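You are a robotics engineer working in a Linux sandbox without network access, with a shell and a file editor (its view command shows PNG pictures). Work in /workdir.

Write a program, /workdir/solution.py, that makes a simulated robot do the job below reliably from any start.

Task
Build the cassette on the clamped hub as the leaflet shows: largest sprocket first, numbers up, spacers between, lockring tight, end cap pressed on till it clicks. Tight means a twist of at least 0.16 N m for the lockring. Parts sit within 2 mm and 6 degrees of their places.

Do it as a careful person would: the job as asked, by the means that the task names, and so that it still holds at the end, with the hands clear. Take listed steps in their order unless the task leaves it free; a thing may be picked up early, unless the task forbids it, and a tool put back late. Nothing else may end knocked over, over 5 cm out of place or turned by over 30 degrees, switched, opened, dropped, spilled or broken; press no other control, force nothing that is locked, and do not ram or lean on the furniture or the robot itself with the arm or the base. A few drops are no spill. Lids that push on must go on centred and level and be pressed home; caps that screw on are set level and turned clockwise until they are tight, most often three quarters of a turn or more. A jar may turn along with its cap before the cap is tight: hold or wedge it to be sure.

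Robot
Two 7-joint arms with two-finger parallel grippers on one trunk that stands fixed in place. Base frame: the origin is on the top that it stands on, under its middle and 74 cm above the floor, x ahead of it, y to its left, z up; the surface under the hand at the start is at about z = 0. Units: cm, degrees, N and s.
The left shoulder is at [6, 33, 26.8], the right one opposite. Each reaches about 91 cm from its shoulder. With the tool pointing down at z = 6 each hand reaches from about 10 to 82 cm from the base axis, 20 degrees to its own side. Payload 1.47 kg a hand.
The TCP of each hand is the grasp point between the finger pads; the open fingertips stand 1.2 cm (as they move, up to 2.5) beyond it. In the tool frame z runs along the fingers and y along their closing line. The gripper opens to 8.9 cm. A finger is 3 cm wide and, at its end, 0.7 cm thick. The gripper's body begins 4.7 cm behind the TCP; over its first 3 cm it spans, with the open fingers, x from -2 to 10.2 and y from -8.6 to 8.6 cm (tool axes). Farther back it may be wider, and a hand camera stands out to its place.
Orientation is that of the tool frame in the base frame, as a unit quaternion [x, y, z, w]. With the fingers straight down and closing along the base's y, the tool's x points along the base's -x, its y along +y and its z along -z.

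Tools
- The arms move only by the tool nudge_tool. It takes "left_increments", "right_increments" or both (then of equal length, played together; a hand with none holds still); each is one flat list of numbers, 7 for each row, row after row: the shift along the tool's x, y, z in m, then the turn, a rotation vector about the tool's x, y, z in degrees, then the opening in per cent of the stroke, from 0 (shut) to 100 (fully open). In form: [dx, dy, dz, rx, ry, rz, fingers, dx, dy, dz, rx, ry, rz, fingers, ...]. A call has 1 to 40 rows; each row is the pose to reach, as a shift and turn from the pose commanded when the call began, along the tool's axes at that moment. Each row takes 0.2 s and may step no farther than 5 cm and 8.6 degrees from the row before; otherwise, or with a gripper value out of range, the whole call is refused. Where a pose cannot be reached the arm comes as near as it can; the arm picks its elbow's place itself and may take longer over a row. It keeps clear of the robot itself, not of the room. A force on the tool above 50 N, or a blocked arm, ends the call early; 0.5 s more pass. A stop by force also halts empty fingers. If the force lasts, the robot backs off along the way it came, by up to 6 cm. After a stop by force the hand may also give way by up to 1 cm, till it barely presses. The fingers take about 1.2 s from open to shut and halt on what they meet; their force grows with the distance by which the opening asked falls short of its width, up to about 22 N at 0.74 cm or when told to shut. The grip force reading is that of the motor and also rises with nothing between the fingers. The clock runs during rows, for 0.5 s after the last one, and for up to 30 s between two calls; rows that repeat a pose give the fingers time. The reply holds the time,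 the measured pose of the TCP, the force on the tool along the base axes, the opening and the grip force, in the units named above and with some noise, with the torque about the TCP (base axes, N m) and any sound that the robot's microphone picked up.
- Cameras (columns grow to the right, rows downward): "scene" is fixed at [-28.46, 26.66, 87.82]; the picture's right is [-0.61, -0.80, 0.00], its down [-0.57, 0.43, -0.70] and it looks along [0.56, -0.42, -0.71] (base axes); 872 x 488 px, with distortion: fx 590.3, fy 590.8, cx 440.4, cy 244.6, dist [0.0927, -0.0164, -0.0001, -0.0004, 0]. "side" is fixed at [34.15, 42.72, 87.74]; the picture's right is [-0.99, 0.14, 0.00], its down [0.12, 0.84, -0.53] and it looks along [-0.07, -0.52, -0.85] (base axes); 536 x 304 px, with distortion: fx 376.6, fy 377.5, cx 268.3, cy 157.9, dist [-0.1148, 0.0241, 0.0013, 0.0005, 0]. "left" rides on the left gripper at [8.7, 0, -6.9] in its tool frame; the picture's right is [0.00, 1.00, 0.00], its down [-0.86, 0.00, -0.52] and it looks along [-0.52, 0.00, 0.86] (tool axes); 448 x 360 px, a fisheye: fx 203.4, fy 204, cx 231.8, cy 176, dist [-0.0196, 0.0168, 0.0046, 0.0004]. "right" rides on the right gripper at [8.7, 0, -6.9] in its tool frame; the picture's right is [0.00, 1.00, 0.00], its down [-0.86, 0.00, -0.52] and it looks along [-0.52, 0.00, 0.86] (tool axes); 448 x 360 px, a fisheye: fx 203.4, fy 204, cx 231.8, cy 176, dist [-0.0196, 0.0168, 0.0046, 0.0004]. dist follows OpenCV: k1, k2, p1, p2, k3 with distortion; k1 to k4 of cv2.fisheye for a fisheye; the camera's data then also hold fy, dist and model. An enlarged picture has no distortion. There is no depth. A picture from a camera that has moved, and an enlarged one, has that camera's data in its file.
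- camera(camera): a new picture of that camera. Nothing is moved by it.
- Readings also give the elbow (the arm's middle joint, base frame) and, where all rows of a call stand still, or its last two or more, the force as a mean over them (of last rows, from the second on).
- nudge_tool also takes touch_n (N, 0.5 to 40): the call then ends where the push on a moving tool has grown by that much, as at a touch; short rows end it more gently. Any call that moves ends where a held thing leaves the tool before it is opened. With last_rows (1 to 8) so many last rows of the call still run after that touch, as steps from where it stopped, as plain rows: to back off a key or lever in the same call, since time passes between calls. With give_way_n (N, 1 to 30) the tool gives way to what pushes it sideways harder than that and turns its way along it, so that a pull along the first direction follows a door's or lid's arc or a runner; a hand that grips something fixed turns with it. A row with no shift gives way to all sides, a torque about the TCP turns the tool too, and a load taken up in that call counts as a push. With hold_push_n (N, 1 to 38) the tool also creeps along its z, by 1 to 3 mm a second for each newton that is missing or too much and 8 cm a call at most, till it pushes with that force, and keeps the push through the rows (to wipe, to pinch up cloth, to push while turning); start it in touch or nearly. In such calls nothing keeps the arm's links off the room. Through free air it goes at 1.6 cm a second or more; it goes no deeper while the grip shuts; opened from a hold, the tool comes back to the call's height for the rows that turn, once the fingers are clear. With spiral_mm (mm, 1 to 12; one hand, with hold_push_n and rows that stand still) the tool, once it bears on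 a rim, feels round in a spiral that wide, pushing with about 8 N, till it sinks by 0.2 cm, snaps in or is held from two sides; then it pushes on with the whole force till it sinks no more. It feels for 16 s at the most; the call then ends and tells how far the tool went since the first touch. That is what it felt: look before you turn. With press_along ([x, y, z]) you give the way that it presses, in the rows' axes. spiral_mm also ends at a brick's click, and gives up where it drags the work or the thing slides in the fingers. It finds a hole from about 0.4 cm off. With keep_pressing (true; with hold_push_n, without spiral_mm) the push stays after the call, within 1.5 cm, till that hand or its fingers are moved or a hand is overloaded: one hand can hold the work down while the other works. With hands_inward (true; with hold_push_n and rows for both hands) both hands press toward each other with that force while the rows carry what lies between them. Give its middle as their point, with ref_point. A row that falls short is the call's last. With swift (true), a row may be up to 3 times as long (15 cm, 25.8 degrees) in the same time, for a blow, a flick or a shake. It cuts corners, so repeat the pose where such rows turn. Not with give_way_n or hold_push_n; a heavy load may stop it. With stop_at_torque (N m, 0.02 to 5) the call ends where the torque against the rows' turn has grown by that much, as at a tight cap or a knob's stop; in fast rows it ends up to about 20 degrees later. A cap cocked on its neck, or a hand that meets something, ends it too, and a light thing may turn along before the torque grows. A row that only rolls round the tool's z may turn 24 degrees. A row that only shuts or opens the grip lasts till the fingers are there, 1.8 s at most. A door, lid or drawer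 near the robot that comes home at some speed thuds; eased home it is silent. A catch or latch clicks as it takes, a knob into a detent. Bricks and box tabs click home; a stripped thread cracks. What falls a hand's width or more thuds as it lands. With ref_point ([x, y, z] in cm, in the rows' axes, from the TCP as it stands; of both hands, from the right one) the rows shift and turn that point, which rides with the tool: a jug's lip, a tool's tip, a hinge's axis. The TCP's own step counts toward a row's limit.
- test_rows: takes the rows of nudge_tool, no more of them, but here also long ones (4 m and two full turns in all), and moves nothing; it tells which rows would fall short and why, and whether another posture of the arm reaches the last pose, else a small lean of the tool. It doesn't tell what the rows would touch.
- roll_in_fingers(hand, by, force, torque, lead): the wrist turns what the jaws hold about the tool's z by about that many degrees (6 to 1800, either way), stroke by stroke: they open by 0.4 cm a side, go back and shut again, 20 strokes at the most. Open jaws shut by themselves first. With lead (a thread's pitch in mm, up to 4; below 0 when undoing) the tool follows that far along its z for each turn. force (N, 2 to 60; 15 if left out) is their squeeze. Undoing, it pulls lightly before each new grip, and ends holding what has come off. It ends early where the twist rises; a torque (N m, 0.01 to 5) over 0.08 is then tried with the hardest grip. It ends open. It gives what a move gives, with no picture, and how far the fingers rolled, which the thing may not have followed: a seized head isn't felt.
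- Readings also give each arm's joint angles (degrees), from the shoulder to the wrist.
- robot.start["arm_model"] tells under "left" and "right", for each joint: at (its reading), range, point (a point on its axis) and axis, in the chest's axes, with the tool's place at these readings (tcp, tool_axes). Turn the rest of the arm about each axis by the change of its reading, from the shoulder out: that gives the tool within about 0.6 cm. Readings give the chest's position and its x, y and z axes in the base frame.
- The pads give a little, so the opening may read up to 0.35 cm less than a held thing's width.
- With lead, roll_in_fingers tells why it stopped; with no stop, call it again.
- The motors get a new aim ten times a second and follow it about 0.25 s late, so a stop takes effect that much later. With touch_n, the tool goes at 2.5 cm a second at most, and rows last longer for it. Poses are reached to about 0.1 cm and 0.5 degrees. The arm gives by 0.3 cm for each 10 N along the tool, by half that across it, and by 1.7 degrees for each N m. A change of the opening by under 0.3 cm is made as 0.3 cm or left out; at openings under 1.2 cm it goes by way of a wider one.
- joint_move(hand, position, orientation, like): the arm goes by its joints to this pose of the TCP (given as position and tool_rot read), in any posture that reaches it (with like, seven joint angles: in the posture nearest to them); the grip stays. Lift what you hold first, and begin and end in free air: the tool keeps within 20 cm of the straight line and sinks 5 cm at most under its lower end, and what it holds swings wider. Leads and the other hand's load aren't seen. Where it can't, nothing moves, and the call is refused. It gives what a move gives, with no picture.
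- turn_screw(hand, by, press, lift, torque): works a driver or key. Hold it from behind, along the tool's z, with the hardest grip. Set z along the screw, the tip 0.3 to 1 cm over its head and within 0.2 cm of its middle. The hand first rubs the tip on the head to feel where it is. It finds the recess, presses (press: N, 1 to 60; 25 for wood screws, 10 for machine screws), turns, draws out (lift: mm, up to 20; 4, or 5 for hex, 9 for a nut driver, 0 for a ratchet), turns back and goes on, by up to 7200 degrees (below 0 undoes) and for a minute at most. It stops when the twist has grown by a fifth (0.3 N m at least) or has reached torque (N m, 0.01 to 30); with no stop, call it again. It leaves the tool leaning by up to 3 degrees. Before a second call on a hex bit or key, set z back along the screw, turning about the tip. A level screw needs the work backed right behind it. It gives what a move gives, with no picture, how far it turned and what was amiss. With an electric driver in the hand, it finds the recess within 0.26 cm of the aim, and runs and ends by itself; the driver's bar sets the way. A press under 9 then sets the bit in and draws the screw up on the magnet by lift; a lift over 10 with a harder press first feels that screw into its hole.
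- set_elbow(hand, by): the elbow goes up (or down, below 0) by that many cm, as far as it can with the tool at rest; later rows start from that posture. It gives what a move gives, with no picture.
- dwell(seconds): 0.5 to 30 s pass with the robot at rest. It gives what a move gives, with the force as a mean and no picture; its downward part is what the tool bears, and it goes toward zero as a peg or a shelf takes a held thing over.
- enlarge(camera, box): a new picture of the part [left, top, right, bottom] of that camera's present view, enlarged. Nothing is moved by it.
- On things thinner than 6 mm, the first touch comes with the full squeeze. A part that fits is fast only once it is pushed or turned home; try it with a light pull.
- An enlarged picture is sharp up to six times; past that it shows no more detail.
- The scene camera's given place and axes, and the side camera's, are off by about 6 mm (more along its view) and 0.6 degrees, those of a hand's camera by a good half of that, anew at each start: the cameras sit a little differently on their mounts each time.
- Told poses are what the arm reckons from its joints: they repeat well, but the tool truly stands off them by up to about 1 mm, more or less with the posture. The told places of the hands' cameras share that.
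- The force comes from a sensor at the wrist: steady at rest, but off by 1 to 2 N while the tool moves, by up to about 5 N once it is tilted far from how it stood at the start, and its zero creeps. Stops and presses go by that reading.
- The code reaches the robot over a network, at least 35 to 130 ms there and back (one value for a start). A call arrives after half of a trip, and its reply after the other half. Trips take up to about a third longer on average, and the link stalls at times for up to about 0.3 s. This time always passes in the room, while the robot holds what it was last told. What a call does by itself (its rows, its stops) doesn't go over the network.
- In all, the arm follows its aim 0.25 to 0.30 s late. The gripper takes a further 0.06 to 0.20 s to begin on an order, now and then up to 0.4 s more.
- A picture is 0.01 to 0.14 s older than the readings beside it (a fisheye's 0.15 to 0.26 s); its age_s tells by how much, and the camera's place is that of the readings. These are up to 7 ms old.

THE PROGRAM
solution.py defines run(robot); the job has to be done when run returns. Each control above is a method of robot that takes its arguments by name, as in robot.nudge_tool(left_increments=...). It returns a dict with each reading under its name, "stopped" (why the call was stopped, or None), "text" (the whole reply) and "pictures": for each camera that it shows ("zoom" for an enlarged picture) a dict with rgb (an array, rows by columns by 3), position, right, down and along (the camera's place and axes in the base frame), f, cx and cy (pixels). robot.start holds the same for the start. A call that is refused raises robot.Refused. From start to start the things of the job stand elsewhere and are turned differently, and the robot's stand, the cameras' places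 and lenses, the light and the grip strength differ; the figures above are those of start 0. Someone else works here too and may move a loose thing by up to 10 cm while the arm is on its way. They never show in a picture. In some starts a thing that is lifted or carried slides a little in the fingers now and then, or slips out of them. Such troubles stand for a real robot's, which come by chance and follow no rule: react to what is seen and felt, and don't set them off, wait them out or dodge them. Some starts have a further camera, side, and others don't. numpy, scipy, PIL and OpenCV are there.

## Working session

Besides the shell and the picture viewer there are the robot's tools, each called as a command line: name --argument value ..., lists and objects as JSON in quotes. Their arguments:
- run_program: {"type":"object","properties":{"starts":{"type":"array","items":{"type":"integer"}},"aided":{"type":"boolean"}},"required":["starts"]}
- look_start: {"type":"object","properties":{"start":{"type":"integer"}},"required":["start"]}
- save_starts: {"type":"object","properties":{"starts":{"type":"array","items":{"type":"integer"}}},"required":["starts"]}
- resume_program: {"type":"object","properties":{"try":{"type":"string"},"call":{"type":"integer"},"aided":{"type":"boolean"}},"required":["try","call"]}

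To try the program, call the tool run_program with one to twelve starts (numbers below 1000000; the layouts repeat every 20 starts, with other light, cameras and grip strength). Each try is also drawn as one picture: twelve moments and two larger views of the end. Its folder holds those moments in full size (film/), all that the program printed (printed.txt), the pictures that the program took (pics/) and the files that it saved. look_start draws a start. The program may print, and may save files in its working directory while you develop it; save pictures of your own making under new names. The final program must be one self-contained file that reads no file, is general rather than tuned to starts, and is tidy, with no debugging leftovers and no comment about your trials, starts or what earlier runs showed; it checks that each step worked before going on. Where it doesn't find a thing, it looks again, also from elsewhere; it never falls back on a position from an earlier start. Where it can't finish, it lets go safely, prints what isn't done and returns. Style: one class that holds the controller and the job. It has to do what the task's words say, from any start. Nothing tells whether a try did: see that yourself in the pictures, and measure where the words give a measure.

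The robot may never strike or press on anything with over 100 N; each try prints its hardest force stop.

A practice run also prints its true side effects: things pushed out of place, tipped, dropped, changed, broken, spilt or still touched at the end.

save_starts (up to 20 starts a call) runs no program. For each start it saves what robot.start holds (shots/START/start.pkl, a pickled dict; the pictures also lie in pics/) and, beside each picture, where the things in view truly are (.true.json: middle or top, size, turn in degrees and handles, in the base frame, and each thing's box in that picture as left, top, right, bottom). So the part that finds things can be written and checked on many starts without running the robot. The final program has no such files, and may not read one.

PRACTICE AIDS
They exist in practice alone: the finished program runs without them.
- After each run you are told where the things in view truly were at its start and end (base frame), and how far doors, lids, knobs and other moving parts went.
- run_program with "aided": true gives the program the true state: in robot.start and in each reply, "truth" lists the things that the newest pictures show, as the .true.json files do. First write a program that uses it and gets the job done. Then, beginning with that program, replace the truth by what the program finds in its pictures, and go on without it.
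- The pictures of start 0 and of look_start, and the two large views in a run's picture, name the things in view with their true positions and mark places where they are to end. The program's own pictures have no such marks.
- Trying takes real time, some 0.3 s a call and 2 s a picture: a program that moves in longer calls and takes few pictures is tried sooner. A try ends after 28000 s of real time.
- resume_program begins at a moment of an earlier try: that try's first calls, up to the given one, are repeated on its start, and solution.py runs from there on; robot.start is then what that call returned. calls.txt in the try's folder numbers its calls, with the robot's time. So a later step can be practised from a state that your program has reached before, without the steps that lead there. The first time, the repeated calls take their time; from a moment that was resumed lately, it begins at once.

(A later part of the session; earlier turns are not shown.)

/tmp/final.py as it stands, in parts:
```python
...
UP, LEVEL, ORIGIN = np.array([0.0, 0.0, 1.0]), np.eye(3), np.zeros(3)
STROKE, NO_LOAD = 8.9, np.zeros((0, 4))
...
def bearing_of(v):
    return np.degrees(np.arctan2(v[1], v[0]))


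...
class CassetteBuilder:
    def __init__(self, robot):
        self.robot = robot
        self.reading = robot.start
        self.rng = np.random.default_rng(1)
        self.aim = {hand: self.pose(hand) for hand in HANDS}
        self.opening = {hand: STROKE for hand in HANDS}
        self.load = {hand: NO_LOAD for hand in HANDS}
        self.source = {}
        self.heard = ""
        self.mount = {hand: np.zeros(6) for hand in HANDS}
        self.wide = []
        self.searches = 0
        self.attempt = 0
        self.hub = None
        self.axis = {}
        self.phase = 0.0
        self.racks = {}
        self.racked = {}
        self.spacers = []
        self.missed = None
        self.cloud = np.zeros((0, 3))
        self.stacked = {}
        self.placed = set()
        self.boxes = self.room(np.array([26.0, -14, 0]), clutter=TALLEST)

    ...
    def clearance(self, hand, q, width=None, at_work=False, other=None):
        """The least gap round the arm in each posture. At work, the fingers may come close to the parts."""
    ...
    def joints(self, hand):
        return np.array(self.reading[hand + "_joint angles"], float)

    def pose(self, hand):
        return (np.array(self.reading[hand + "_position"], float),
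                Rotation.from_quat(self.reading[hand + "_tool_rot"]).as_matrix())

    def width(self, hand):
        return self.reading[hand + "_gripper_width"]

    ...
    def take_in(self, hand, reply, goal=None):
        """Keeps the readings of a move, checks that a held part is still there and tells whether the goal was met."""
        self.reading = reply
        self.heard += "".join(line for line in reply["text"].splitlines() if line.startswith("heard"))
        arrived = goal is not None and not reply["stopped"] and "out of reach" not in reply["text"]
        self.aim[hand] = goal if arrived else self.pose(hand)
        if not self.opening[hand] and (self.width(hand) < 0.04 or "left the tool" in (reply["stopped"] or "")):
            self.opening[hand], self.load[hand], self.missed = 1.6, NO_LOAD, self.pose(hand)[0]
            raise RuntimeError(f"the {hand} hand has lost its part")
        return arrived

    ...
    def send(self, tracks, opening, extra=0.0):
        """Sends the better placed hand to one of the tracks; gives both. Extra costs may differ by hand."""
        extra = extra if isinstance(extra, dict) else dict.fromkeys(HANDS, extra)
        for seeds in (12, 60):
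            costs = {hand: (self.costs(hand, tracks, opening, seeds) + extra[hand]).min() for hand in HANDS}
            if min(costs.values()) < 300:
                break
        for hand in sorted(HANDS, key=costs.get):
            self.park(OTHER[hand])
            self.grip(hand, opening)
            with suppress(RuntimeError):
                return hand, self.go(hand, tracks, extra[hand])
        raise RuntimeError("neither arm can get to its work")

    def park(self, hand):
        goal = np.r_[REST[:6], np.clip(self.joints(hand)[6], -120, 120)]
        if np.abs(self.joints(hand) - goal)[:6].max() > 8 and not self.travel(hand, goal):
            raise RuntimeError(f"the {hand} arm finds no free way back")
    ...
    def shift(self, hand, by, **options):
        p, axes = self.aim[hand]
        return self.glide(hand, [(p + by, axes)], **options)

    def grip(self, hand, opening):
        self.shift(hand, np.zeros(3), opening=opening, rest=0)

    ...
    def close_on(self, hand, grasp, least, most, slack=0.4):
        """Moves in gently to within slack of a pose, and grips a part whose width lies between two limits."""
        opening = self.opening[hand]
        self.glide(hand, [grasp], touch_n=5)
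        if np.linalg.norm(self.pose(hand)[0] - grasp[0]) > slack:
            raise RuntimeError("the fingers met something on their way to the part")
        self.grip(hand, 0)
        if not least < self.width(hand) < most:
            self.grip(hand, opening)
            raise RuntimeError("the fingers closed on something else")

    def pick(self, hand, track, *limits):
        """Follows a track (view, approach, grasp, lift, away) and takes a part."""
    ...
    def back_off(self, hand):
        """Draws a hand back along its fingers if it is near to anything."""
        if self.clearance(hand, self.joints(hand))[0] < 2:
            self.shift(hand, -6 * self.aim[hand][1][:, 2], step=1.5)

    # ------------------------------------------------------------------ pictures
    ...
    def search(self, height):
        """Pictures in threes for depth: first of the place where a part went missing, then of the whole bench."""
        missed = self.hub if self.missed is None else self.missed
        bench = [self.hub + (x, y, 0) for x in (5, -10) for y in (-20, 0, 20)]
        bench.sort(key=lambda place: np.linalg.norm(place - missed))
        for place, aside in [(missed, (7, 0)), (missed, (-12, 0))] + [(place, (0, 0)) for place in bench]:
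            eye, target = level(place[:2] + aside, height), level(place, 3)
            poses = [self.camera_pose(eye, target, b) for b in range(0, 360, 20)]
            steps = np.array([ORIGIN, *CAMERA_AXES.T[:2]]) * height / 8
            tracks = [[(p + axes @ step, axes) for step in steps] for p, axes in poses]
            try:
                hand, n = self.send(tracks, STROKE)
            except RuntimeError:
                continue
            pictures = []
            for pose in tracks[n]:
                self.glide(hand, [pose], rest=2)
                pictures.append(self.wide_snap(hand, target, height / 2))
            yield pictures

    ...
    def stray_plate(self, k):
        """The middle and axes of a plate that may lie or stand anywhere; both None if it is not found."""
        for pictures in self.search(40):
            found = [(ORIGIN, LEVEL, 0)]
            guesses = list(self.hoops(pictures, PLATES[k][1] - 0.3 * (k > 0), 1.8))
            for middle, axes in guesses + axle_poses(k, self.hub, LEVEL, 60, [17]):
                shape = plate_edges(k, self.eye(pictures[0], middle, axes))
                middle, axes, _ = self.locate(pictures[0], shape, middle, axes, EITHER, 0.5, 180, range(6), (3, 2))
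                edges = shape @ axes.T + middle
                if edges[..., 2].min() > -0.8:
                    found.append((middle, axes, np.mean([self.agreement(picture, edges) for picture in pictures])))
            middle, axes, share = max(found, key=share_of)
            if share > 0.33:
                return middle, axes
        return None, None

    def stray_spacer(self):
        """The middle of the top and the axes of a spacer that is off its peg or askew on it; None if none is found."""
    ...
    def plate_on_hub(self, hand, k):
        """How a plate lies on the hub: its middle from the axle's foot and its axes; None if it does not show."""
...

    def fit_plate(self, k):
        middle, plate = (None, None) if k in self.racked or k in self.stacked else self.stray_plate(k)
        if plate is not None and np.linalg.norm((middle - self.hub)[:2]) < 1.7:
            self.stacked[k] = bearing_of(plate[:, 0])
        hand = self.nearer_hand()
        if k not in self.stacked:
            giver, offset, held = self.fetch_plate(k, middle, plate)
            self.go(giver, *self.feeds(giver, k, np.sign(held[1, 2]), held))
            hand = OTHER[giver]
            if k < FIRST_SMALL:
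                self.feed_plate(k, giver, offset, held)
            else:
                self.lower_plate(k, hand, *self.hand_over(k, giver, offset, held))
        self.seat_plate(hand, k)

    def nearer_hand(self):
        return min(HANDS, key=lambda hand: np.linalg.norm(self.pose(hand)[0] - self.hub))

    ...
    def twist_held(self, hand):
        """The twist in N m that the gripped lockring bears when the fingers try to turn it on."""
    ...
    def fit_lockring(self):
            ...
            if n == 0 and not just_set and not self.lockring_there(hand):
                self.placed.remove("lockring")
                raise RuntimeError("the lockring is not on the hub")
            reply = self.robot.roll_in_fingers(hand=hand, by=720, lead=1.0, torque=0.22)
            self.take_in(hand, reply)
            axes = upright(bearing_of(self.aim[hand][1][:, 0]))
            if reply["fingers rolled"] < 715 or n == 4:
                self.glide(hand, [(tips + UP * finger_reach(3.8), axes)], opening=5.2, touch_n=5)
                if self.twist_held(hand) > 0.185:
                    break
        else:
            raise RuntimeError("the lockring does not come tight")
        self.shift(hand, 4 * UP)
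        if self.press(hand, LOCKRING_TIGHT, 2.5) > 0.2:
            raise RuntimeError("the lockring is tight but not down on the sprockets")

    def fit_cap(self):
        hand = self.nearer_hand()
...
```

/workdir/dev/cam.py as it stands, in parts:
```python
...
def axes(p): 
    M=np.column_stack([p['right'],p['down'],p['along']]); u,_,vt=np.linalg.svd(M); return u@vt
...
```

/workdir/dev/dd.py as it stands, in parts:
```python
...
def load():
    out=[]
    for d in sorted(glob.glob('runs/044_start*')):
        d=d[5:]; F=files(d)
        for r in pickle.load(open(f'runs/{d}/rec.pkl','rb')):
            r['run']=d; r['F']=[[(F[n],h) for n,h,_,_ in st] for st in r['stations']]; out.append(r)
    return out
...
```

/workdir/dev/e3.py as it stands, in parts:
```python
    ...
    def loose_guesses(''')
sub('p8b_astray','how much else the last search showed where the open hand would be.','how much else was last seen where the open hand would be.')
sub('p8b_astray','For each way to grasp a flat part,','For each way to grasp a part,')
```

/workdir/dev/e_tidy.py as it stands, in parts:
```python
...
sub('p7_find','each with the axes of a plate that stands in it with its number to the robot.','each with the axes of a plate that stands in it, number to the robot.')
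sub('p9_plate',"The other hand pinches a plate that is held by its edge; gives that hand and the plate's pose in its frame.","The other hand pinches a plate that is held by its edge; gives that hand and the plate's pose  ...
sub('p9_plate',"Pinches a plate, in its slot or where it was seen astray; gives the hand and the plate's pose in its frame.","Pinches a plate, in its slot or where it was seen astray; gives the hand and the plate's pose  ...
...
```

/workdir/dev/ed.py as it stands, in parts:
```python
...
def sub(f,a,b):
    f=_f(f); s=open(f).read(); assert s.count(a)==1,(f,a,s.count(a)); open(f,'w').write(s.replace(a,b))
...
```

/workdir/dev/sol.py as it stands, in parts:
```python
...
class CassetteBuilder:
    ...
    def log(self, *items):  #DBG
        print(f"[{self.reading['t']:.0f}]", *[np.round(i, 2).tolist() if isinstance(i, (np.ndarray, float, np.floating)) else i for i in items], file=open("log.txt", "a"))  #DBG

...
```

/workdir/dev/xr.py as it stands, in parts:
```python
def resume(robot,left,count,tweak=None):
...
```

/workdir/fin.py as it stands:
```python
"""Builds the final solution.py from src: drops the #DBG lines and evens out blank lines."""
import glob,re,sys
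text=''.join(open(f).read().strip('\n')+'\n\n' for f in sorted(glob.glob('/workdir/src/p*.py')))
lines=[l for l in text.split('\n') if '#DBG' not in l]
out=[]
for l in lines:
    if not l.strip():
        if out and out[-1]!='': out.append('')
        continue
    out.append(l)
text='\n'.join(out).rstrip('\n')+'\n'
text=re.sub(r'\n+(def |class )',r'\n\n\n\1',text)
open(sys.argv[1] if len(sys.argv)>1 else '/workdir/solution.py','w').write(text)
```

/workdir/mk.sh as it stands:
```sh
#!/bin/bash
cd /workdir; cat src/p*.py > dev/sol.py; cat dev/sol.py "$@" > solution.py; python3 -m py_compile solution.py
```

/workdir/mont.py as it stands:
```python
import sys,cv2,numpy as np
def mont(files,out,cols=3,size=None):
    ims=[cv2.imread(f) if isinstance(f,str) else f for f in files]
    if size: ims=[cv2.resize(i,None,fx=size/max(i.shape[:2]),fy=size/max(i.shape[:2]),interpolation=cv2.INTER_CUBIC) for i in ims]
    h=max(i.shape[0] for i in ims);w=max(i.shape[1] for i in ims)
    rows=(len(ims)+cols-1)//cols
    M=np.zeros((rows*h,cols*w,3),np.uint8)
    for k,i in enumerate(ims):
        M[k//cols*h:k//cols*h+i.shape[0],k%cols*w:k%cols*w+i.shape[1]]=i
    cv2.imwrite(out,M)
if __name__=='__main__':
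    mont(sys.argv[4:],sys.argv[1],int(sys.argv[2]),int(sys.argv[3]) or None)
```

```bash
cd /workdir; python3 - <<'E'
import pickle,glob,numpy as np,sys
sys.path.insert(0,'dev')
for s in (300,305,311):
    print(s,[ (d['left_moment'][2],d['right_moment'][2]) for d in (pickle.load(open(f'runs/053_start{s}/left{n}.pkl','rb'))['last'] for n in range(20,-1,-2))])
E
for s in 300 305 311; do grep -hE '\] roll|twists' runs/053_start$s/log.txt | cut -c1-260; done; grep -h twists runs/05[23]*/log.txt | cut -d' ' -f3-
```

```text
300 [(0.0, 0.0), (-0.01, 0.0), (0.0, -0.01), (-0.01, -0.01), (-0.01, 0.0), (-0.01, 0.0), (-0.02, 0.0), (-0.01, -0.01), (-0.05, -0.01), (-0.01, -0.01), (-0.03, -0.01)]
305 [(-0.01, 0.0), (0.0, 0.0), (0.0, -0.01), (0.01, 0.0), (-0.01, -0.01), (0.0, -0.02), (-0.02, -0.01), (-0.01, -0.01), (-0.02, 0.0), (0.0, -0.01), (0.0, 0.0)]
311 [(0.01, 0.01), (0.0, 0.0), (-0.01, -0.01), (0.0, 0.01), (0.01, 0.0), (0.01, 0.02), (0.01, 0.01), (0.0, 0.02), (0.01, 0.04), (0.01, 0.02), (0.01, 0.03)]
[1069] roll 720.0 None : 5 [25.82, -8.99, 17.4]
[1122] roll 720.0 None : 5 [25.79, -9.0, 17.14]
[1184] roll 674.0 the twist at the wrist rose to the torque asked for : 6
[1194] twists [0.34, 0.27, 0.25, 0.18]
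[1042] roll 720.0 None : 5 [30.86, -9.0, 17.38]
[1096] roll 720.0 None : 5 [30.84, -9.02, 17.34]
[1156] roll 674.0 the twist at the wrist rose to the torque asked for : 6
[1166] twists [0.17, 0.06, 0.15, 0.22]
[1180] roll 1.0 the twist at the wrist rose to the torque asked for : 2
[1191] twists [0.25, 0.31, 0.37, 0.44]
[1000] roll 720.0 None : 6 [35.84, 6.02, 17.43]
[1054] roll 720.0 None : 6 [35.84, 6.08, 17.14]
[1117] roll 675.0 the twist at the wrist rose to the torque asked for : 7
[1128] twists [0.23, 0.25, 0.23, 0.17]
[0.29, 0.29, 0.28, 0.32]
[0.3, 0.28, 0.47, 0.37]
[0.26, 0.29, 0.28, 0.24]
[0.19, 0.25, 0.26, 0.23]
[0.3, 0.36, 0.37, 0.36]
[0.33, 0.28, 0.24, 0.2]
[0.21, 0.26, 0.27, 0.26]
[0.31, 0.28, 0.36, 0.46]
[0.27, 0.26, 0.2, 0.19]
[0.18, 0.01, 0.12, 0.06]
[0.27, 0.34, 0.32, 0.29]
[0.34, 0.27, 0.25, 0.18]
[0.39, 0.43, 0.37, 0.32]
[0.56, 0.45, 0.41, 0.37]
[0.4, 0.36, 0.33, 0.29]
[0.27, 0.26, 0.29, 0.26]
[0.17, 0.06, 0.15, 0.22]
[0.25, 0.31, 0.37, 0.44]
[0.39, 0.34, 0.3, 0.27]
[0.34, 0.49, 0.33, 0.31]
[0.28, 0.28, 0.29, 0.3]
[0.28, 0.28, 0.38, 0.38]
[0.31, 0.31, 0.37, 0.4]
[0.23, 0.25, 0.23, 0.17]
```

```bash
cd /workdir/dev; python3 - <<'E'
from ed import *
sub('p2_init','''        self.source = {}
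''','''        self.source = {}
        self.gripped = {}
''')
sub('p4_move','''        if not self.opening[hand] and (self.width(hand) < 0.04 or "left the tool" in (reply["stopped"] or "")):
            self.opening[hand], self.load[hand], self.missed = 1.6, NO_LOAD, self.pose(hand)[0]
''','''        slipped = self.width(hand) < max(0.04, self.gripped.get(hand, 0) - 0.4)
        if not self.opening[hand] and (slipped or "left the tool" in (reply["stopped"] or "")):
            self.opening[hand], self.missed = min(STROKE, self.width(hand) + 1.6), self.pose(hand)[0]
            self.note_empty(hand)
''')
sub('p4_move','''        self.grip(hand, opening)
        self.load[hand] = NO_LOAD
        self.source.pop(hand, None)
''','''        self.grip(hand, opening)
        self.note_empty(hand)

    def note_empty(self, hand):
        self.load[hand] = NO_LOAD
        self.source.pop(hand, None)
        self.gripped.pop(hand, None)
''')
sub('p4_move','''            raise RuntimeError("the fingers closed on something else")
''','''            raise RuntimeError("the fingers closed on something else")
        self.gripped[hand] = self.width(hand)
''')
sub('p4_move','''        if self.clearance(hand, self.joints(hand))[0] < 2:
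            self.shift(hand, -6''','''        if self.clearance(hand, self.joints(hand))[0] < 2:
            self.grip(hand, self.opening[hand])
            self.shift(hand, -6''')
sub('p8b_astray','''        bench = [self.hub + (x, y, 0) for x in (5, -10) for y in (-20, 0, 20)]
        bench.sort(key=lambda place: np.linalg.norm(place - missed))
''','''        bench = [self.hub + (x, y, 0) for x in (5, -10) for y in (-20, 0, 20)]
        bench.sort(key=lambda place: np.linalg.norm(place - missed))
        bench += [self.hub + (0, y, 0) for y in (-45, 42)] * (self.attempt > 1)
''')
sub('p8b_astray','''        """The middle and axes of a plate that may lie or stand anywhere; both None if it is not found."""
        for pictures in self.search(40):
            found = [(ORIGIN, LEVEL, 0)]
            guesses''','''        """The middle and axes of a plate that may lie or stand anywhere; both None if it is not found.

        Every third attempt settles for a doubtful sighting, which is then checked from close by.
        """
        found = [(None, None, 0.25 if self.attempt % 3 == 2 else 0.33)]
        for pictures in self.search(40):
            guesses''')
sub('p8b_astray','''            middle, axes, share = max(found, key=share_of)
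            self.log('stray', k, middle, np.degrees(np.arccos(axes[2, 2])), share)  #DBG
            if share > 0.33:
                return middle, axes
        return None, None
''','''            self.log('stray', k, *max(found[1:] or found, key=share_of)[::2])  #DBG
            if max(map(share_of, found)) > 0.33:
                break
        return max(found, key=share_of)[:2]
''')
sub('p9_plate','''    def fit_plate(self, k):
        middle, plate = (None, None) if k in self.racked or k in self.stacked else self.stray_plate(k)
        if plate is not None and np.linalg.norm((middle - self.hub)[:2]) < 1.7:
            self.stacked[k] = bearing_of(plate[:, 0])
''','''    def fit_plate(self, k):
        """Fits a plate. The guard sits loosely and is checked again after the first sprocket has been dropped."""
        if k and not self.stacked:
            self.fit_plate(0)
        middle, plate = (None, None) if k in self.racked or k in self.stacked else self.stray_plate(k)
        if plate is not None and np.linalg.norm((middle - self.hub)[:2]) < 1.7:
            self.stacked[k] = bearing_of(plate[:, 0])
        elif plate is not None and k == 1 and not self.plate_on_hub(self.nearer_hand(), 0):
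            self.stacked.clear()
            raise RuntimeError("the spoke guard is no longer on the hub")
''')
sub('pa_ring','''                if self.twist_held(hand) > 0.185:
                    break
''','''                twist = self.twist_held(hand)
                if twist > 0.185:
                    break
''')
sub('pa_ring','''            raise RuntimeError("the lockring is tight but not down on the sprockets")
''','''            raise RuntimeError("the lockring is tight but not down on the sprockets")
        print(f"The lockring bears a twist of {twist:.2f} N m.")
''')
E
cd /workdir; ./mk.sh; python3 fin.py /tmp/final.py; grep -n '.\{121,\}' /tmp/final.py; python3 -m pyflakes /tmp/final.py 2>&1 | head; grep -n "def plate_on_hub" -A16 src/p9_plate.py; grep -h 'on hub' runs/0[45]*/log.txt | awk '$4==0' | head -20
```

```text
python3.13: No module named pyflakes
328:    def plate_on_hub(self, hand, k):
329-        """How a plate lies on the hub: its middle from the axle's foot and its axes; None if it does not show."""
330-        self.grip(hand, STROKE)
331-        self.look(hand, level(self.axis[hand], 36), self.axis[hand])
332-        picture = self.snap(hand, level(self.hub, seat(k)), PLATES[k][1] + 1.6)
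333-        axle = self.find_axle(picture)
334-        poses = axle_poses(k, axle, turn(UP, self.stacked[k]), 30, (10, 25))
335-        middle, plate, share = max((self.find_plate(picture, k, *pose, 0.5, 20) for pose in poses), key=share_of)
336-        self.log('on hub', k, middle - level(axle, seat(k)), np.degrees(plate[:2, 2]), self.mismatch(k, plate), share)  #DBG
337-        if share < 0.35:
338-            return None
339-        self.stacked[k] = bearing_of(plate[:, 0])
340-        return middle - axle, plate
341-
342-    def seat_plate(self, hand, k):
343-        """Presses a plate home; where it stays high, drags it to where the camera says that it belongs."""
344-        top, rub = seat(k) + PLATE_THICK / 2, None
[112] on hub 0 [-0.07, 0.2, 0.41] [-1.32, 5.87] 0.0 0.9
[109] on hub 0 [0.06, 0.19, 0.41] [1.29, 5.9] 0.0 0.88
[118] on hub 0 [-0.07, 0.01, 0.09] [0.42, -0.02] 0.0 0.87
[106] on hub 0 [-0.02, 0.01, 0.1] [0.19, 0.23] 0.0 0.9
[200] on hub 0 [-0.03, 0.02, 0.13] [0.05, -0.18] 0.0 0.92
[260] on hub 0 [0.06, 0.17, 0.35] [1.1, 5.84] 0.0 0.89
[406] on hub 0 [-0.01, -0.18, 0.39] [-0.91, -5.95] 0.0 0.9
[199] on hub 0 [0.22, 0.13, 0.42] [6.37, 2.69] 0.0 0.82
[116] on hub 0 [-0.24, 0.05, 0.51] [-7.05, 1.66] 0.0 0.9
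[146] on hub 0 [0.01, -0.04, 0.17] [-0.23, 0.08] 0.0 0.93
[114] on hub 0 [-0.03, -0.03, 0.03] [0.11, 0.2] 0.0 0.94
[198] on hub 0 [0.03, 0.22, 0.43] [1.43, 6.14] 0.0 0.91
[258] on hub 0 [0.15, -0.15, 0.4] [3.72, -5.14] 0.0 0.81
```

```bash
cd /workdir; cat emb.sh; cat dev/xr.py; awk '$2>=299 && $2<=312' runs/054_start278/calls.txt; ls runs/054_start278/*.pkl; awk '$2>=475 && $2<=482' runs/054_start281/calls.txt
```

```text
#!/bin/bash
# emb.sh run name -> dev/state.py, prints the call number
python3 - "$@" <<'P'
import sys,pickle,base64
d,n=sys.argv[1:3]; b=open(f'runs/{d}/{n}.pkl','rb').read(); s=pickle.loads(b)
open('dev/state.py','w').write(f"\nimport base64,pickle\nSTATE={base64.b64encode(b)!r}\ndef restore(robot):\n    s=pickle.loads(base64.b64decode(STATE)); first=s.pop('first'); now=robot.start\n    class R:\n        def __getattr__(_,k): return first if k=='start' else getattr(robot,k)\n    c=CassetteBuilder(R()); c.__dict__.update(s); c.reading=now if 'left_position' in now else s['last']; return c\n")
L=[l.split() for l in open(f'runs/{d}/calls.txt')]
print([l for l in L if abs(float(l[1])-s['last']['t'])<.16])
P

def resume(robot,left,count,tweak=None):
    c=restore(robot)
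    for h in HANDS:
        c.aim[h]=c.pose(h)
        if tweak: c.opening[h]=max(c.width(h),.3); c.load[h]=NO_LOAD
    if tweak: c.source={}; tweak(c); c.clear_hands()
    for n,(name,step) in enumerate(c.steps()[21-left:][:count]):
        ok=c.persist(name,step); c.truth_log('step'); c.checkpoint(left-n-1)
        if not ok: break
    c.clear_hands(); print('END',name,ok)
196 299.0 s nudge_tool
197 300.4 s nudge_tool
198 302.0 s nudge_tool
199 303.8 s joint_move
200 304.8 s nudge_tool
201 306.1 s nudge_tool
202 307.9 s nudge_tool
203 308.0 s camera
204 308.1 s camera
205 309.8 s joint_move
runs/054_start278/left15.pkl
runs/054_start278/left16.pkl
runs/054_start278/left17.pkl
runs/054_start278/left18.pkl
runs/054_start278/left19.pkl
runs/054_start278/left20.pkl
337 475.3 s nudge_tool
338 477.1 s nudge_tool
339 477.1 s camera
340 477.2 s camera
341 479.2 s joint_move
342 480.9 s nudge_tool
```

```bash
cd /workdir; ./emb.sh 054_start278 left19; cat > dev/x55.py <<'E'

def run(robot):
    def tw(c): c.racked.pop(1); c.missed=np.array([41.7,21.4,34.8])
    resume(robot,19,1,tw)
E
./mk.sh dev/state.py dev/xr.py dev/x55.py
```

```text
[['184', '281.8', 's', 'nudge_tool'], ['185', '281.9', 's', 'camera']]
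```

resume_program --try "054_start278" --call 202 --aided true

```text
start 278: the program ran to its end; ended at 948 s after 316 calls; force stops 0; side effects: none; picture: runs/055_start278/film.png
truly, at the start (base frame, cm): spoke guard middle [44.9, -8.3, 7.7], turned -87.0 degrees; shiny thirty-two-tooth sprocket middle [41.8, 39.5, 7.3], turned -92.0 degrees; sprocket spacer middle [25.7, 28.8, 2.7], turned -90.0 degrees; shiny twenty-eight-tooth sprocket middle [40.1, -8.5, 6.5], turned -87.0 degrees; sprocket spacer middle [24.2, 3.9, 2.7], turned -87.0 degrees; shiny twenty-five-tooth sprocket middle [32.1, 39.9, 5.9], turned -92.0 degrees; sprocket spacer middle [32.1, 28.8, 2.7], turned -90.0 degrees; shiny twenty-two-tooth sprocket middle [36.9, 39.7, 5.3], turned -92.0 degrees; sprocket spacer middle [30.6, 4.2, 2.7], turned -87.0 degrees; shiny twenty-tooth sprocket middle [30.5, -9.0, 4.9], turned -87.0 degrees; sprocket spacer middle [38.5, 28.8, 2.7], turned -90.0 degrees; shiny eighteen-tooth sprocket middle [27.3, 40.1, 4.5], turned -92.0 degrees; sprocket spacer middle [36.9, 4.5, 2.7], turned -87.0 degrees; shiny sixteen-tooth sprocket middle [35.2, -8.8, 4.1], turned -87.0 degrees; sprocket spacer middle [44.9, 28.8, 2.7], turned -90.0 degrees; shiny fourteen-tooth sprocket middle [22.5, 40.3, 3.7], turned -92.0 degrees
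truly, at the end (base frame, cm): spoke guard middle [35.8, 16.0, 10.4], turned 10.0 degrees; shiny thirty-two-tooth sprocket middle [45.2, 21.3, 0.6], turned -37.0 degrees; sprocket spacer middle [25.4, 29.1, 2.7], turned -85.0 degrees; shiny twenty-eight-tooth sprocket middle [40.1, -8.5, 6.5], turned -87.0 degrees; sprocket spacer middle [24.2, 3.9, 2.7], turned -87.0 degrees; shiny twenty-five-tooth sprocket middle [32.1, 40.1, 5.9], turned -92.0 degrees; sprocket spacer middle [31.7, 29.3, 2.6], turned -88.0 degrees; shiny twenty-two-tooth sprocket middle [36.7, 39.6, 5.3], turned -92.0 degrees; sprocket spacer middle [30.6, 4.2, 2.7], turned -87.0 degrees; shiny twenty-tooth sprocket middle [30.5, -9.0, 4.9], turned -87.0 degrees; sprocket spacer middle [38.1, 30.1, 2.7], turned -86.0 degrees; shiny eighteen-tooth sprocket middle [27.3, 40.1, 4.5], turned -92.0 degrees; sprocket spacer middle [36.9, 4.5, 2.7], turned -87.0 degrees; shiny sixteen-tooth sprocket middle [35.2, -8.8, 4.1], turned -87.0 degrees; sprocket spacer middle [44.7, 28.1, 2.1], turned 5.0 degrees; shiny fourteen-tooth sprocket middle [22.5, 40.3, 3.7], turned -92.0 degrees
32-tooth sprocket: the left hand has lost its part
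32-tooth sprocket: the left hand has lost its part
32-tooth sprocket: the fingers met something on their way to the part
32-tooth sprocket: the fingers met something on their way to the part
32-tooth sprocket: the plate is not where it was seen
32-tooth sprocket: the fingers met something on their way to the part
32-tooth sprocket: the fingers met something on their way to the part
32-tooth sprocket: the plate is not where it was seen
32-tooth sprocket: the left hand has lost its part
32-tooth sprocket: the fingers met something on their way to the part
END 32-tooth sprocket False
```

```bash
cd /workdir; grep -E 'stray|on hub|ODD|ALL|TRUTH|lying|edge|LOST|TROUBLE|ease' runs/055_start278/log.txt | cut -c1-170 | head -60;  python3 mont.py v/b.png 4 450 $(ls runs/055_start278/pics/*_zoom.png | sort -V | head -8)
```

```text
[319] stray 1 [46.57, 18.3, 1.65] 0.74
[339] on hub 0 [-0.01, 0.05, 0.14] [-0.24, -0.17] 0.0 0.9
[350] ease 0
[361] edge 270.0 216.0 275.08
[362] lying 1 left (np.float64(185.625), -1, 25) [46.48, 18.22, 1.57] 12.43 0.54 True 0.0
[375] LOST left [49.25, 15.37, 23.41] 2.56 stopped (left hand): the held thing left the tool; the commanded pose is now the measured one heard: thud
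[375] TROUBLE 32-tooth sprocket the left hand has lost its part
[387] stray 1 [45.95, 18.58, 0.71] 0.76
[406] on hub 0 [0.01, 0.05, 0.13] [-0.06, -0.18] 0.0 0.91
[418] ease 0
[427] edge 400.0 71.0 402.62
[428] lying 1 left (np.float64(365.625), 1, 15) [45.92, 18.55, 0.5] 2.6 0.64 True 0.0
[438] LOST left [49.15, 15.82, 5.0] 3.48 stopped in row 4 (left hand): the held thing left the tool; the commanded pose is now the measured one heard: thud
[438] TROUBLE 32-tooth sprocket the left hand has lost its part
[454] stray 1 [45.1, 19.25, 0.9] 0.78
[476] on hub 0 [0.0, 0.05, 0.12] [-0.07, -0.2] 0.0 0.92
[488] ease 0
[497] edge 220.0 88.0 225.86
[498] lying 1 left (np.float64(208.125), 1, 15) [45.01, 19.13, 0.66] 4.62 0.61 True 0.0
[503] TROUBLE 32-tooth sprocket the fingers met something on their way to the part
[518] stray 1 [45.09, 19.24, 0.96] 0.75
[539] on hub 0 [0.02, 0.06, 0.16] [-0.13, -0.17] 0.0 0.9
[551] ease 0
[561] edge 400.05 122.0 406.03
[562] lying 1 left (np.float64(140.625), 1, 15) [45.04, 19.17, 0.68] 4.58 0.39 True 0.0
[567] TROUBLE 32-tooth sprocket the fingers met something on their way to the part
[582] stray 1 [45.11, 19.22, 0.9] 0.78
[604] on hub 0 [0.02, 0.06, 0.13] [-0.11, -0.11] 0.0 0.91
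[616] ease 0
[622] edge 411.96 120.0 417.68
[624] lying 1 left (np.float64(230.625), 1, 15) [45.04, 19.16, 0.65] 4.72 0.24 True 0.0
[624] TROUBLE 32-tooth sprocket the plate is not where it was seen
[640] stray 1 [45.11, 19.15, 0.92] 0.77
[662] on hub 0 [0.02, 0.03, 0.14] [-0.24, 0.09] 0.0 0.88
[672] ease 0
[680] edge 403.09 141.0 408.96
[681] lying 1 left (np.float64(140.625), 1, 15) [45.05, 19.15, 0.68] 4.5 0.38 True 0.0
[686] TROUBLE 32-tooth sprocket the fingers met something on their way to the part
[703] stray 1 [45.1, 19.16, 0.91] 0.78
[724] on hub 0 [0.02, 0.03, 0.11] [-0.16, 0.12] 0.0 0.89
[737] ease 0
[747] edge 400.0 124.0 405.75
[748] lying 1 left (np.float64(208.125), 1, 15) [45.03, 19.19, 0.67] 4.57 0.61 True 0.0
[753] TROUBLE 32-tooth sprocket the fingers met something on their way to the part
[769] stray 1 [45.06, 19.2, 0.89] 0.78
[791] on hub 0 [-0.0, 0.04, 0.13] [0.0, 0.11] 0.0 0.91
[804] ease 0
[812] edge 53.4 53.4 59.13
[814] lying 1 left (np.float64(230.625), 1, 15) [45.06, 19.18, 0.69] 4.68 0.24 True 0.0
[814] TROUBLE 32-tooth sprocket the plate is not where it was seen
[828] stray 1 [45.07, 19.16, 0.97] 0.77
[850] on hub 0 [0.01, 0.03, 0.1] [-0.12, 0.23] 0.0 0.88
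[864] ease 0
[872] edge 196.0 94.0 201.75
[873] lying 1 left (np.float64(208.125), 1, 15) [45.07, 19.16, 0.66] 4.59 0.61 True 0.0
[880] LOST left [45.41, 23.32, 3.38] 0.0 None heard: thud
[880] TROUBLE 32-tooth sprocket the left hand has lost its part
[897] stray 1 [45.24, 21.42, 0.92] 0.78
[916] on hub 0 [0.02, 0.03, 0.12] [-0.13, 0.15] 0.0 0.89
[928] ease 0
```

```bash
cd /workdir && python3 fin.py && wc -l solution.py && grep -c '' solution.py && grep -n '.\{121,\}' solution.py | head; grep -n 'DBG\|debug\|open(' solution.py | head; python3 -c "import ast;ast.parse(open('solution.py').read())"; diff -r src src_053 | head -200
```

```text
1866 solution.py
1866
diff -r src/p2_init.py src_053/p2_init.py
4d3
<         self.troubles = RuntimeError, ValueError, cv2.error, robot.Refused
11d9
<         self.gripped = {}
27,28c25
<         # Until the hub is found, the arms keep clear of its surroundings wherever ahead it may stand.
<         self.boxes = [box for y in (-15, 15) for box in self.room(np.array([25.0, y, 0]), clutter=TALLEST)]
---
>         self.boxes = self.room(np.array([26.0, -14, 0]), clutter=TALLEST)
diff -r src/p4_move.py src_053/p4_move.py
22,25c22,23
<         slipped = self.width(hand) < max(0.04, self.gripped.get(hand, 0) - 0.4)
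<         if not self.opening[hand] and (slipped or "left the tool" in (reply["stopped"] or "")):
<             self.opening[hand], self.missed = min(STROKE, self.width(hand) + 1.6), self.pose(hand)[0]
<             self.note_empty(hand)
---
>         if not self.opening[hand] and (self.width(hand) < 0.04 or "left the tool" in (reply["stopped"] or "")):
>             self.opening[hand], self.load[hand], self.missed = 1.6, NO_LOAD, self.pose(hand)[0]
148,150d145
<         self.note_empty(hand)
< 
<     def note_empty(self, hand):
153d147
<         self.gripped.pop(hand, None)
165d158
<         self.gripped[hand] = self.width(hand)
218d210
<             self.grip(hand, self.opening[hand])
diff -r src/p8b_astray.py src_053/p8b_astray.py
9d8
<         bench += [self.hub + (0, y, 0) for y in (-45, 42)] * (self.attempt > 1)
99,103c98
<         """The middle and axes of a plate that may lie or stand anywhere; both None if it is not found.
< 
<         Every third attempt settles for a doubtful sighting, which is then checked from close by.
<         """
<         found = [(None, None, 0.25 if self.attempt % 3 == 2 else 0.33)]
---
>         """The middle and axes of a plate that may lie or stand anywhere; both None if it is not found."""
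104a100
>             found = [(ORIGIN, LEVEL, 0)]
112,115c108,112
<             self.log('stray', k, *max(found[1:] or found, key=share_of)[::2])  #DBG
<             if max(map(share_of, found)) > 0.33:
<                 break
<         return max(found, key=share_of)[:2]
---
>             middle, axes, share = max(found, key=share_of)
>             self.log('stray', k, middle, np.degrees(np.arccos(axes[2, 2])), share)  #DBG
>             if share > 0.33:
>                 return middle, axes
>         return None, None
diff -r src/p9_plate.py src_053/p9_plate.py
357,359d356
<         """Fits a plate. The guard sits loosely and is checked again after the first sprocket has been dropped."""
<         if k and not self.stacked:
<             self.fit_plate(0)
363,365d359
<         elif plate is not None and k == 1 and not self.plate_on_hub(self.nearer_hand(), 0):
<             self.stacked.clear()
<             raise RuntimeError("the spoke guard is no longer on the hub")
diff -r src/pa_ring.py src_053/pa_ring.py
218,219c218
<                 twist = self.twist_held(hand)
<                 if twist > 0.185:
---
>                 if self.twist_held(hand) > 0.185:
226d224
<         print(f"The lockring bears a twist of {twist:.2f} N m.")
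diff -r src/pb_job.py src_053/pb_job.py
7c7
<             with suppress(*self.troubles):
---
>             with suppress(RuntimeError, self.robot.Refused):
13c13
<             with suppress(*self.troubles):
---
>             with suppress(RuntimeError, self.robot.Refused):
16c16
<             with suppress(*self.troubles):
---
>             with suppress(RuntimeError, self.robot.Refused):
27c27
<             except self.troubles as trouble:
---
>             except (RuntimeError, self.robot.Refused) as trouble:
65c65
<         d = {k: v for k, v in self.__dict__.items() if k not in ('robot', 'reading', 'log', 'wide', 'troubles')}  #DBG
---
>         d = {k: v for k, v in self.__dict__.items() if k not in ('robot', 'reading', 'log', 'wide')}  #DBG
Only in src_053: solution_dbg.py
```

```bash
cd /workdir && cat src/p4_move.py
```

```text
    # ------------------------------------------------------------------ motion

    def joints(self, hand):
        return np.array(self.reading[hand + "_joint angles"], float)

    def pose(self, hand):
        return (np.array(self.reading[hand + "_position"], float),
                Rotation.from_quat(self.reading[hand + "_tool_rot"]).as_matrix())

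    def width(self, hand):
        return self.reading[hand + "_gripper_width"]

    def force(self, hand):
        return np.array(self.reading[hand + "_ft_force"], float)

    def take_in(self, hand, reply, goal=None):
        """Keeps the readings of a move, checks that a held part is still there and tells whether the goal was met."""
        self.reading = reply
        self.heard += "".join(line for line in reply["text"].splitlines() if line.startswith("heard"))
        arrived = goal is not None and not reply["stopped"] and "out of reach" not in reply["text"]
        self.aim[hand] = goal if arrived else self.pose(hand)
        slipped = self.width(hand) < max(0.04, self.gripped.get(hand, 0) - 0.4)
        if not self.opening[hand] and (slipped or "left the tool" in (reply["stopped"] or "")):
            self.opening[hand], self.missed = min(STROKE, self.width(hand) + 1.6), self.pose(hand)[0]
            self.note_empty(hand)
            self.log('LOST', hand, self.pose(hand)[0], self.width(hand), reply['stopped'], self.heard[-30:])  #DBG
            raise RuntimeError(f"the {hand} hand has lost its part")
        return arrived

    def hop(self, hand, q):
        """One straight move of the joints, made only if its way is free; tells whether the arm got to that posture."""
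        gaps = self.clearance(hand, self.between(self.joints(hand), q))
        if gaps.min() < min(0.2, gaps[0] - 0.3):
            self.log('hop not free', gaps.min())  #DBG
            return False
        p, axes = (a[0] for a in self.forward(hand, q))
        try:
            reply = self.robot.joint_move(hand=hand, position=p.tolist(), like=q.tolist(),
                                          orientation=Rotation.from_matrix(axes).as_quat().tolist())
        except self.robot.Refused:
            self.log('REFUSED', hand, q, str(__import__('sys').exc_info()[1])[:200])  #DBG
            return False
        self.log('jm', hand, p, q, 'dq', np.abs(np.array(reply[hand + '_joint angles']) - q).max(), reply['stopped'])  #DBG
        if not self.take_in(hand, reply, (p, axes)):
            raise RuntimeError(f"the {hand} arm met something on its way")
        planned, real = self.balls(hand, [q, self.joints(hand)])[0]
        return np.linalg.norm(planned - real, axis=1).max() < 4

    def travel(self, hand, goal):
        """Takes the arm to a posture through free air; tells whether it got there."""
        for margin, floor, detour in ((3.5, TALLEST, False), (2.5, TALLEST, False), (2.0, TALLEST, True),
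                                      (2.5, 0, False), (2.0, 0, True), (1.5, 0, True)):
            way = [self.joints(hand)] + (self.route(hand, self.joints(hand), goal, margin, floor, detour) or [])
            if len(way) != 2 or margin < 3.5: self.log('route', hand, margin, floor, len(way))  #DBG
            if len(way) > 1 and all(self.hop(hand, q) for a, b in zip(way, way[1:]) for q in self.hops(hand, a, b)):
                return True
        return False

    def go(self, hand, tracks, extra=0.0):
        """Takes the arm to the start of the track that suits it best, and tells which track that is.

        After each failure of a step the choice is left more to chance, so that the same one is not made again.
        """
        extra = extra + self.rng.uniform(0, 25 * self.attempt, len(tracks))
        for seeds, bound in ((20, 250), (3000 // len(tracks), np.inf)):
            index, first, cost = self.stations(hand, tracks, min(seeds, 300))
            cost = np.where(cost < bound, cost + extra[index], np.inf)
            cost += 0.5 * np.linalg.norm(first - self.joints(hand), axis=1)
            for _ in range(5):
                if not np.isfinite(cost).any():
                    break
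                best = np.argmin(cost)
                track = tracks[index[best]]
                if self.travel(hand, first[best]) and self.can_follow(hand, track):
                    self.glide(hand, track[:1], rest=0)
                    return index[best]
                self.log('station fails', hand, first[best], cost[best])  #DBG
                cost[np.abs(first - first[best]).max(1) < 25] = np.inf
        raise RuntimeError(f"the {hand} arm cannot get to its work")

    def costs(self, hand, tracks, width, seeds=12):
        """How awkward each track is for an arm while the other one is parked."""
        costs = np.full(len(tracks), np.inf)
        index, _, cost = self.stations(hand, tracks, seeds, width, REST)
        np.minimum.at(costs, index, cost)
        return costs

    def send(self, tracks, opening, extra=0.0):
        """Sends the better placed hand to one of the tracks; gives both. Extra costs may differ by hand."""
        extra = extra if isinstance(extra, dict) else dict.fromkeys(HANDS, extra)
        for seeds in (12, 60):
            costs = {hand: (self.costs(hand, tracks, opening, seeds) + extra[hand]).min() for hand in HANDS}
            if min(costs.values()) < 300:
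                break
        self.log('send', {h: round(min(v, 9999)) for h, v in costs.items()})  #DBG
        for hand in sorted(HANDS, key=costs.get):
            self.park(OTHER[hand])
            self.grip(hand, opening)
            with suppress(RuntimeError):
                return hand, self.go(hand, tracks, extra[hand])
        raise RuntimeError("neither arm can get to its work")

    def park(self, hand):
        goal = np.r_[REST[:6], np.clip(self.joints(hand)[6], -120, 120)]
        if np.abs(self.joints(hand) - goal)[:6].max() > 8 and not self.travel(hand, goal):
            raise RuntimeError(f"the {hand} arm finds no free way back")

    def rows(self, hand, poses):
        p0, axes0 = self.aim[hand]
        rows = [np.r_[(p - p0) @ axes0 / 100, Rotation.from_matrix(axes0.T @ axes).as_rotvec(degrees=True),
                      np.clip(100 * self.opening[hand] / STROKE, 0, 100)] for p, axes in poses]
        return {hand + "_increments": np.ravel(rows).tolist()}

    def can_follow(self, hand, poses):
        text = "" if len(poses) < 2 else self.robot.test_rows(**self.rows(hand, poses))["text"]
        if "short" in text: self.log('test rows', text[:400])  #DBG
        return "short" not in text

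    def glide(self, hand, poses, opening=None, step=3.5, spin=7.0, rest=1, **options):
        """Moves the tool straight through these poses; tells whether it got to the last one."""
        if opening is not None:
            self.opening[hand] = opening
        way = [self.aim[hand]]
        for p, axes in poses:
            last_p, last_axes = way[-1]
            twist = Rotation.from_matrix(axes @ last_axes.T).as_rotvec(degrees=True)
            count = int(max(1, np.ceil(np.linalg.norm(p - last_p) / step), np.ceil(np.linalg.norm(twist) / spin)))
            way += [(last_p + (p - last_p) * t, turn(twist, t) @ last_axes) for t in np.arange(1, count + 1) / count]
        way = way[1:] + way[-1:] * rest
        for n in range(0, len(way), 40):
            reply = self.robot.nudge_tool(**self.rows(hand, way[n:n + 40]), **options)
            self.log('glide', hand, way[-1][0], 'err', np.array(reply[hand + '_position']) - way[-1][0], 'w', reply[hand + '_gripper_width'], 'F', reply[hand + '_ft_force'], (reply['stopped'] or '')[:70], [l for l in reply['text'].split('\n') if 'reach' in l or 'heard' in l])  #DBG
            if not self.take_in(hand, reply, None if "hold_push_n" in options else way[n:n + 40][-1]):
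                passed = np.argmin([np.linalg.norm(p - self.aim[hand][0]) for p, _ in way])
                only_brushed = "left the tool" in (reply["stopped"] or "")
                return only_brushed and self.glide(hand, way[passed:], rest=0, **options)
        return True

    def shift(self, hand, by, **options):
        p, axes = self.aim[hand]
        return self.glide(hand, [(p + by, axes)], **options)

    def grip(self, hand, opening):
        self.shift(hand, np.zeros(3), opening=opening, rest=0)

    def let_go(self, hand, opening):
        self.grip(hand, opening)
        self.note_empty(hand)

    def note_empty(self, hand):
        self.load[hand] = NO_LOAD
        self.source.pop(hand, None)
        self.gripped.pop(hand, None)

    def close_on(self, hand, grasp, least, most, slack=0.4):
        """Moves in gently to within slack of a pose, and grips a part whose width lies between two limits."""
        opening = self.opening[hand]
        self.glide(hand, [grasp], touch_n=5)
        if np.linalg.norm(self.pose(hand)[0] - grasp[0]) > slack:
            raise RuntimeError("the fingers met something on their way to the part")
        self.grip(hand, 0)
        if not least < self.width(hand) < most:
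            self.grip(hand, opening)
            raise RuntimeError("the fingers closed on something else")
        self.gripped[hand] = self.width(hand)

    def pick(self, hand, track, *limits):
        """Follows a track (view, approach, grasp, lift, away) and takes a part."""
        self.glide(hand, track[1:2])
        (grasp, axes), opening, unloaded = track[2], self.opening[hand], self.force(hand)[2]
        self.close_on(hand, track[2], *limits)
        self.source[hand] = track, opening
        for lift in (grasp + UP, track[3][0]):
            self.glide(hand, [(lift, axes)], step=0.8, rest=2)
            if unloaded - self.force(hand)[2] > 3:
                self.glide(hand, [(grasp, axes)], step=0.5)
                self.let_go(hand, opening)
                raise RuntimeError("the part sticks in its holder")
        self.glide(hand, track[4:], step=1.5)

    def thread(self, hand, offset, place, axes, limit, force=6):
        """Lowers a point of a held part toward a place; where the part lands on a rim, feels round for the way in.

        Tells whether the point got below the height limit.
        """
        def is_on():
            p, tool = self.pose(hand)
            self.log('thread', (p + tool @ offset) - place, limit - place[2])  #DBG
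            return (p + tool @ offset)[2] < limit

        self.glide(hand, [(place - axes @ offset, axes)], step=0.2, touch_n=force)
        if not is_on():
            self.glide(hand, [self.aim[hand]], rest=2, hold_push_n=force, spiral_mm=3, press_along=(-axes[2]).tolist())
        return is_on()

    def put_back(self, hand):
        """Sets a held part down where it was taken from."""
        track, opening = self.source[hand]
        self.go(hand, [track[:1:-1]])
        self.glide(hand, track[3:1:-1], step=0.6, touch_n=5)
        self.let_go(hand, opening)
        self.glide(hand, track[1:2])

    def lay_down(self, hand):
        """Lowers a held part onto the bench in front of the hub, as flat as it can be held there."""
        lean = 50 * (self.width(hand) < 0.5)
        poses = [(self.hub + (-12, y, 21), turn(heading(b), lean) @ upright(b))
                 for y in (-8, 8) for b in range(0, 360, 30)]
        self.go(hand, [[(p, axes), (p - 10 * UP, axes)] for p, axes in poses])
        self.shift(hand, -20 * UP, touch_n=3)
        self.missed = self.pose(hand)[0]
        self.let_go(hand, min(STROKE, self.width(hand) + 1.5))
        self.shift(hand, -9 * self.aim[hand][1][:, 2])

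    def back_off(self, hand):
        """Draws a hand back along its fingers if it is near to anything."""
        if self.clearance(hand, self.joints(hand))[0] < 2:
            self.grip(hand, self.opening[hand])
            self.shift(hand, -6 * self.aim[hand][1][:, 2], step=1.5)
```

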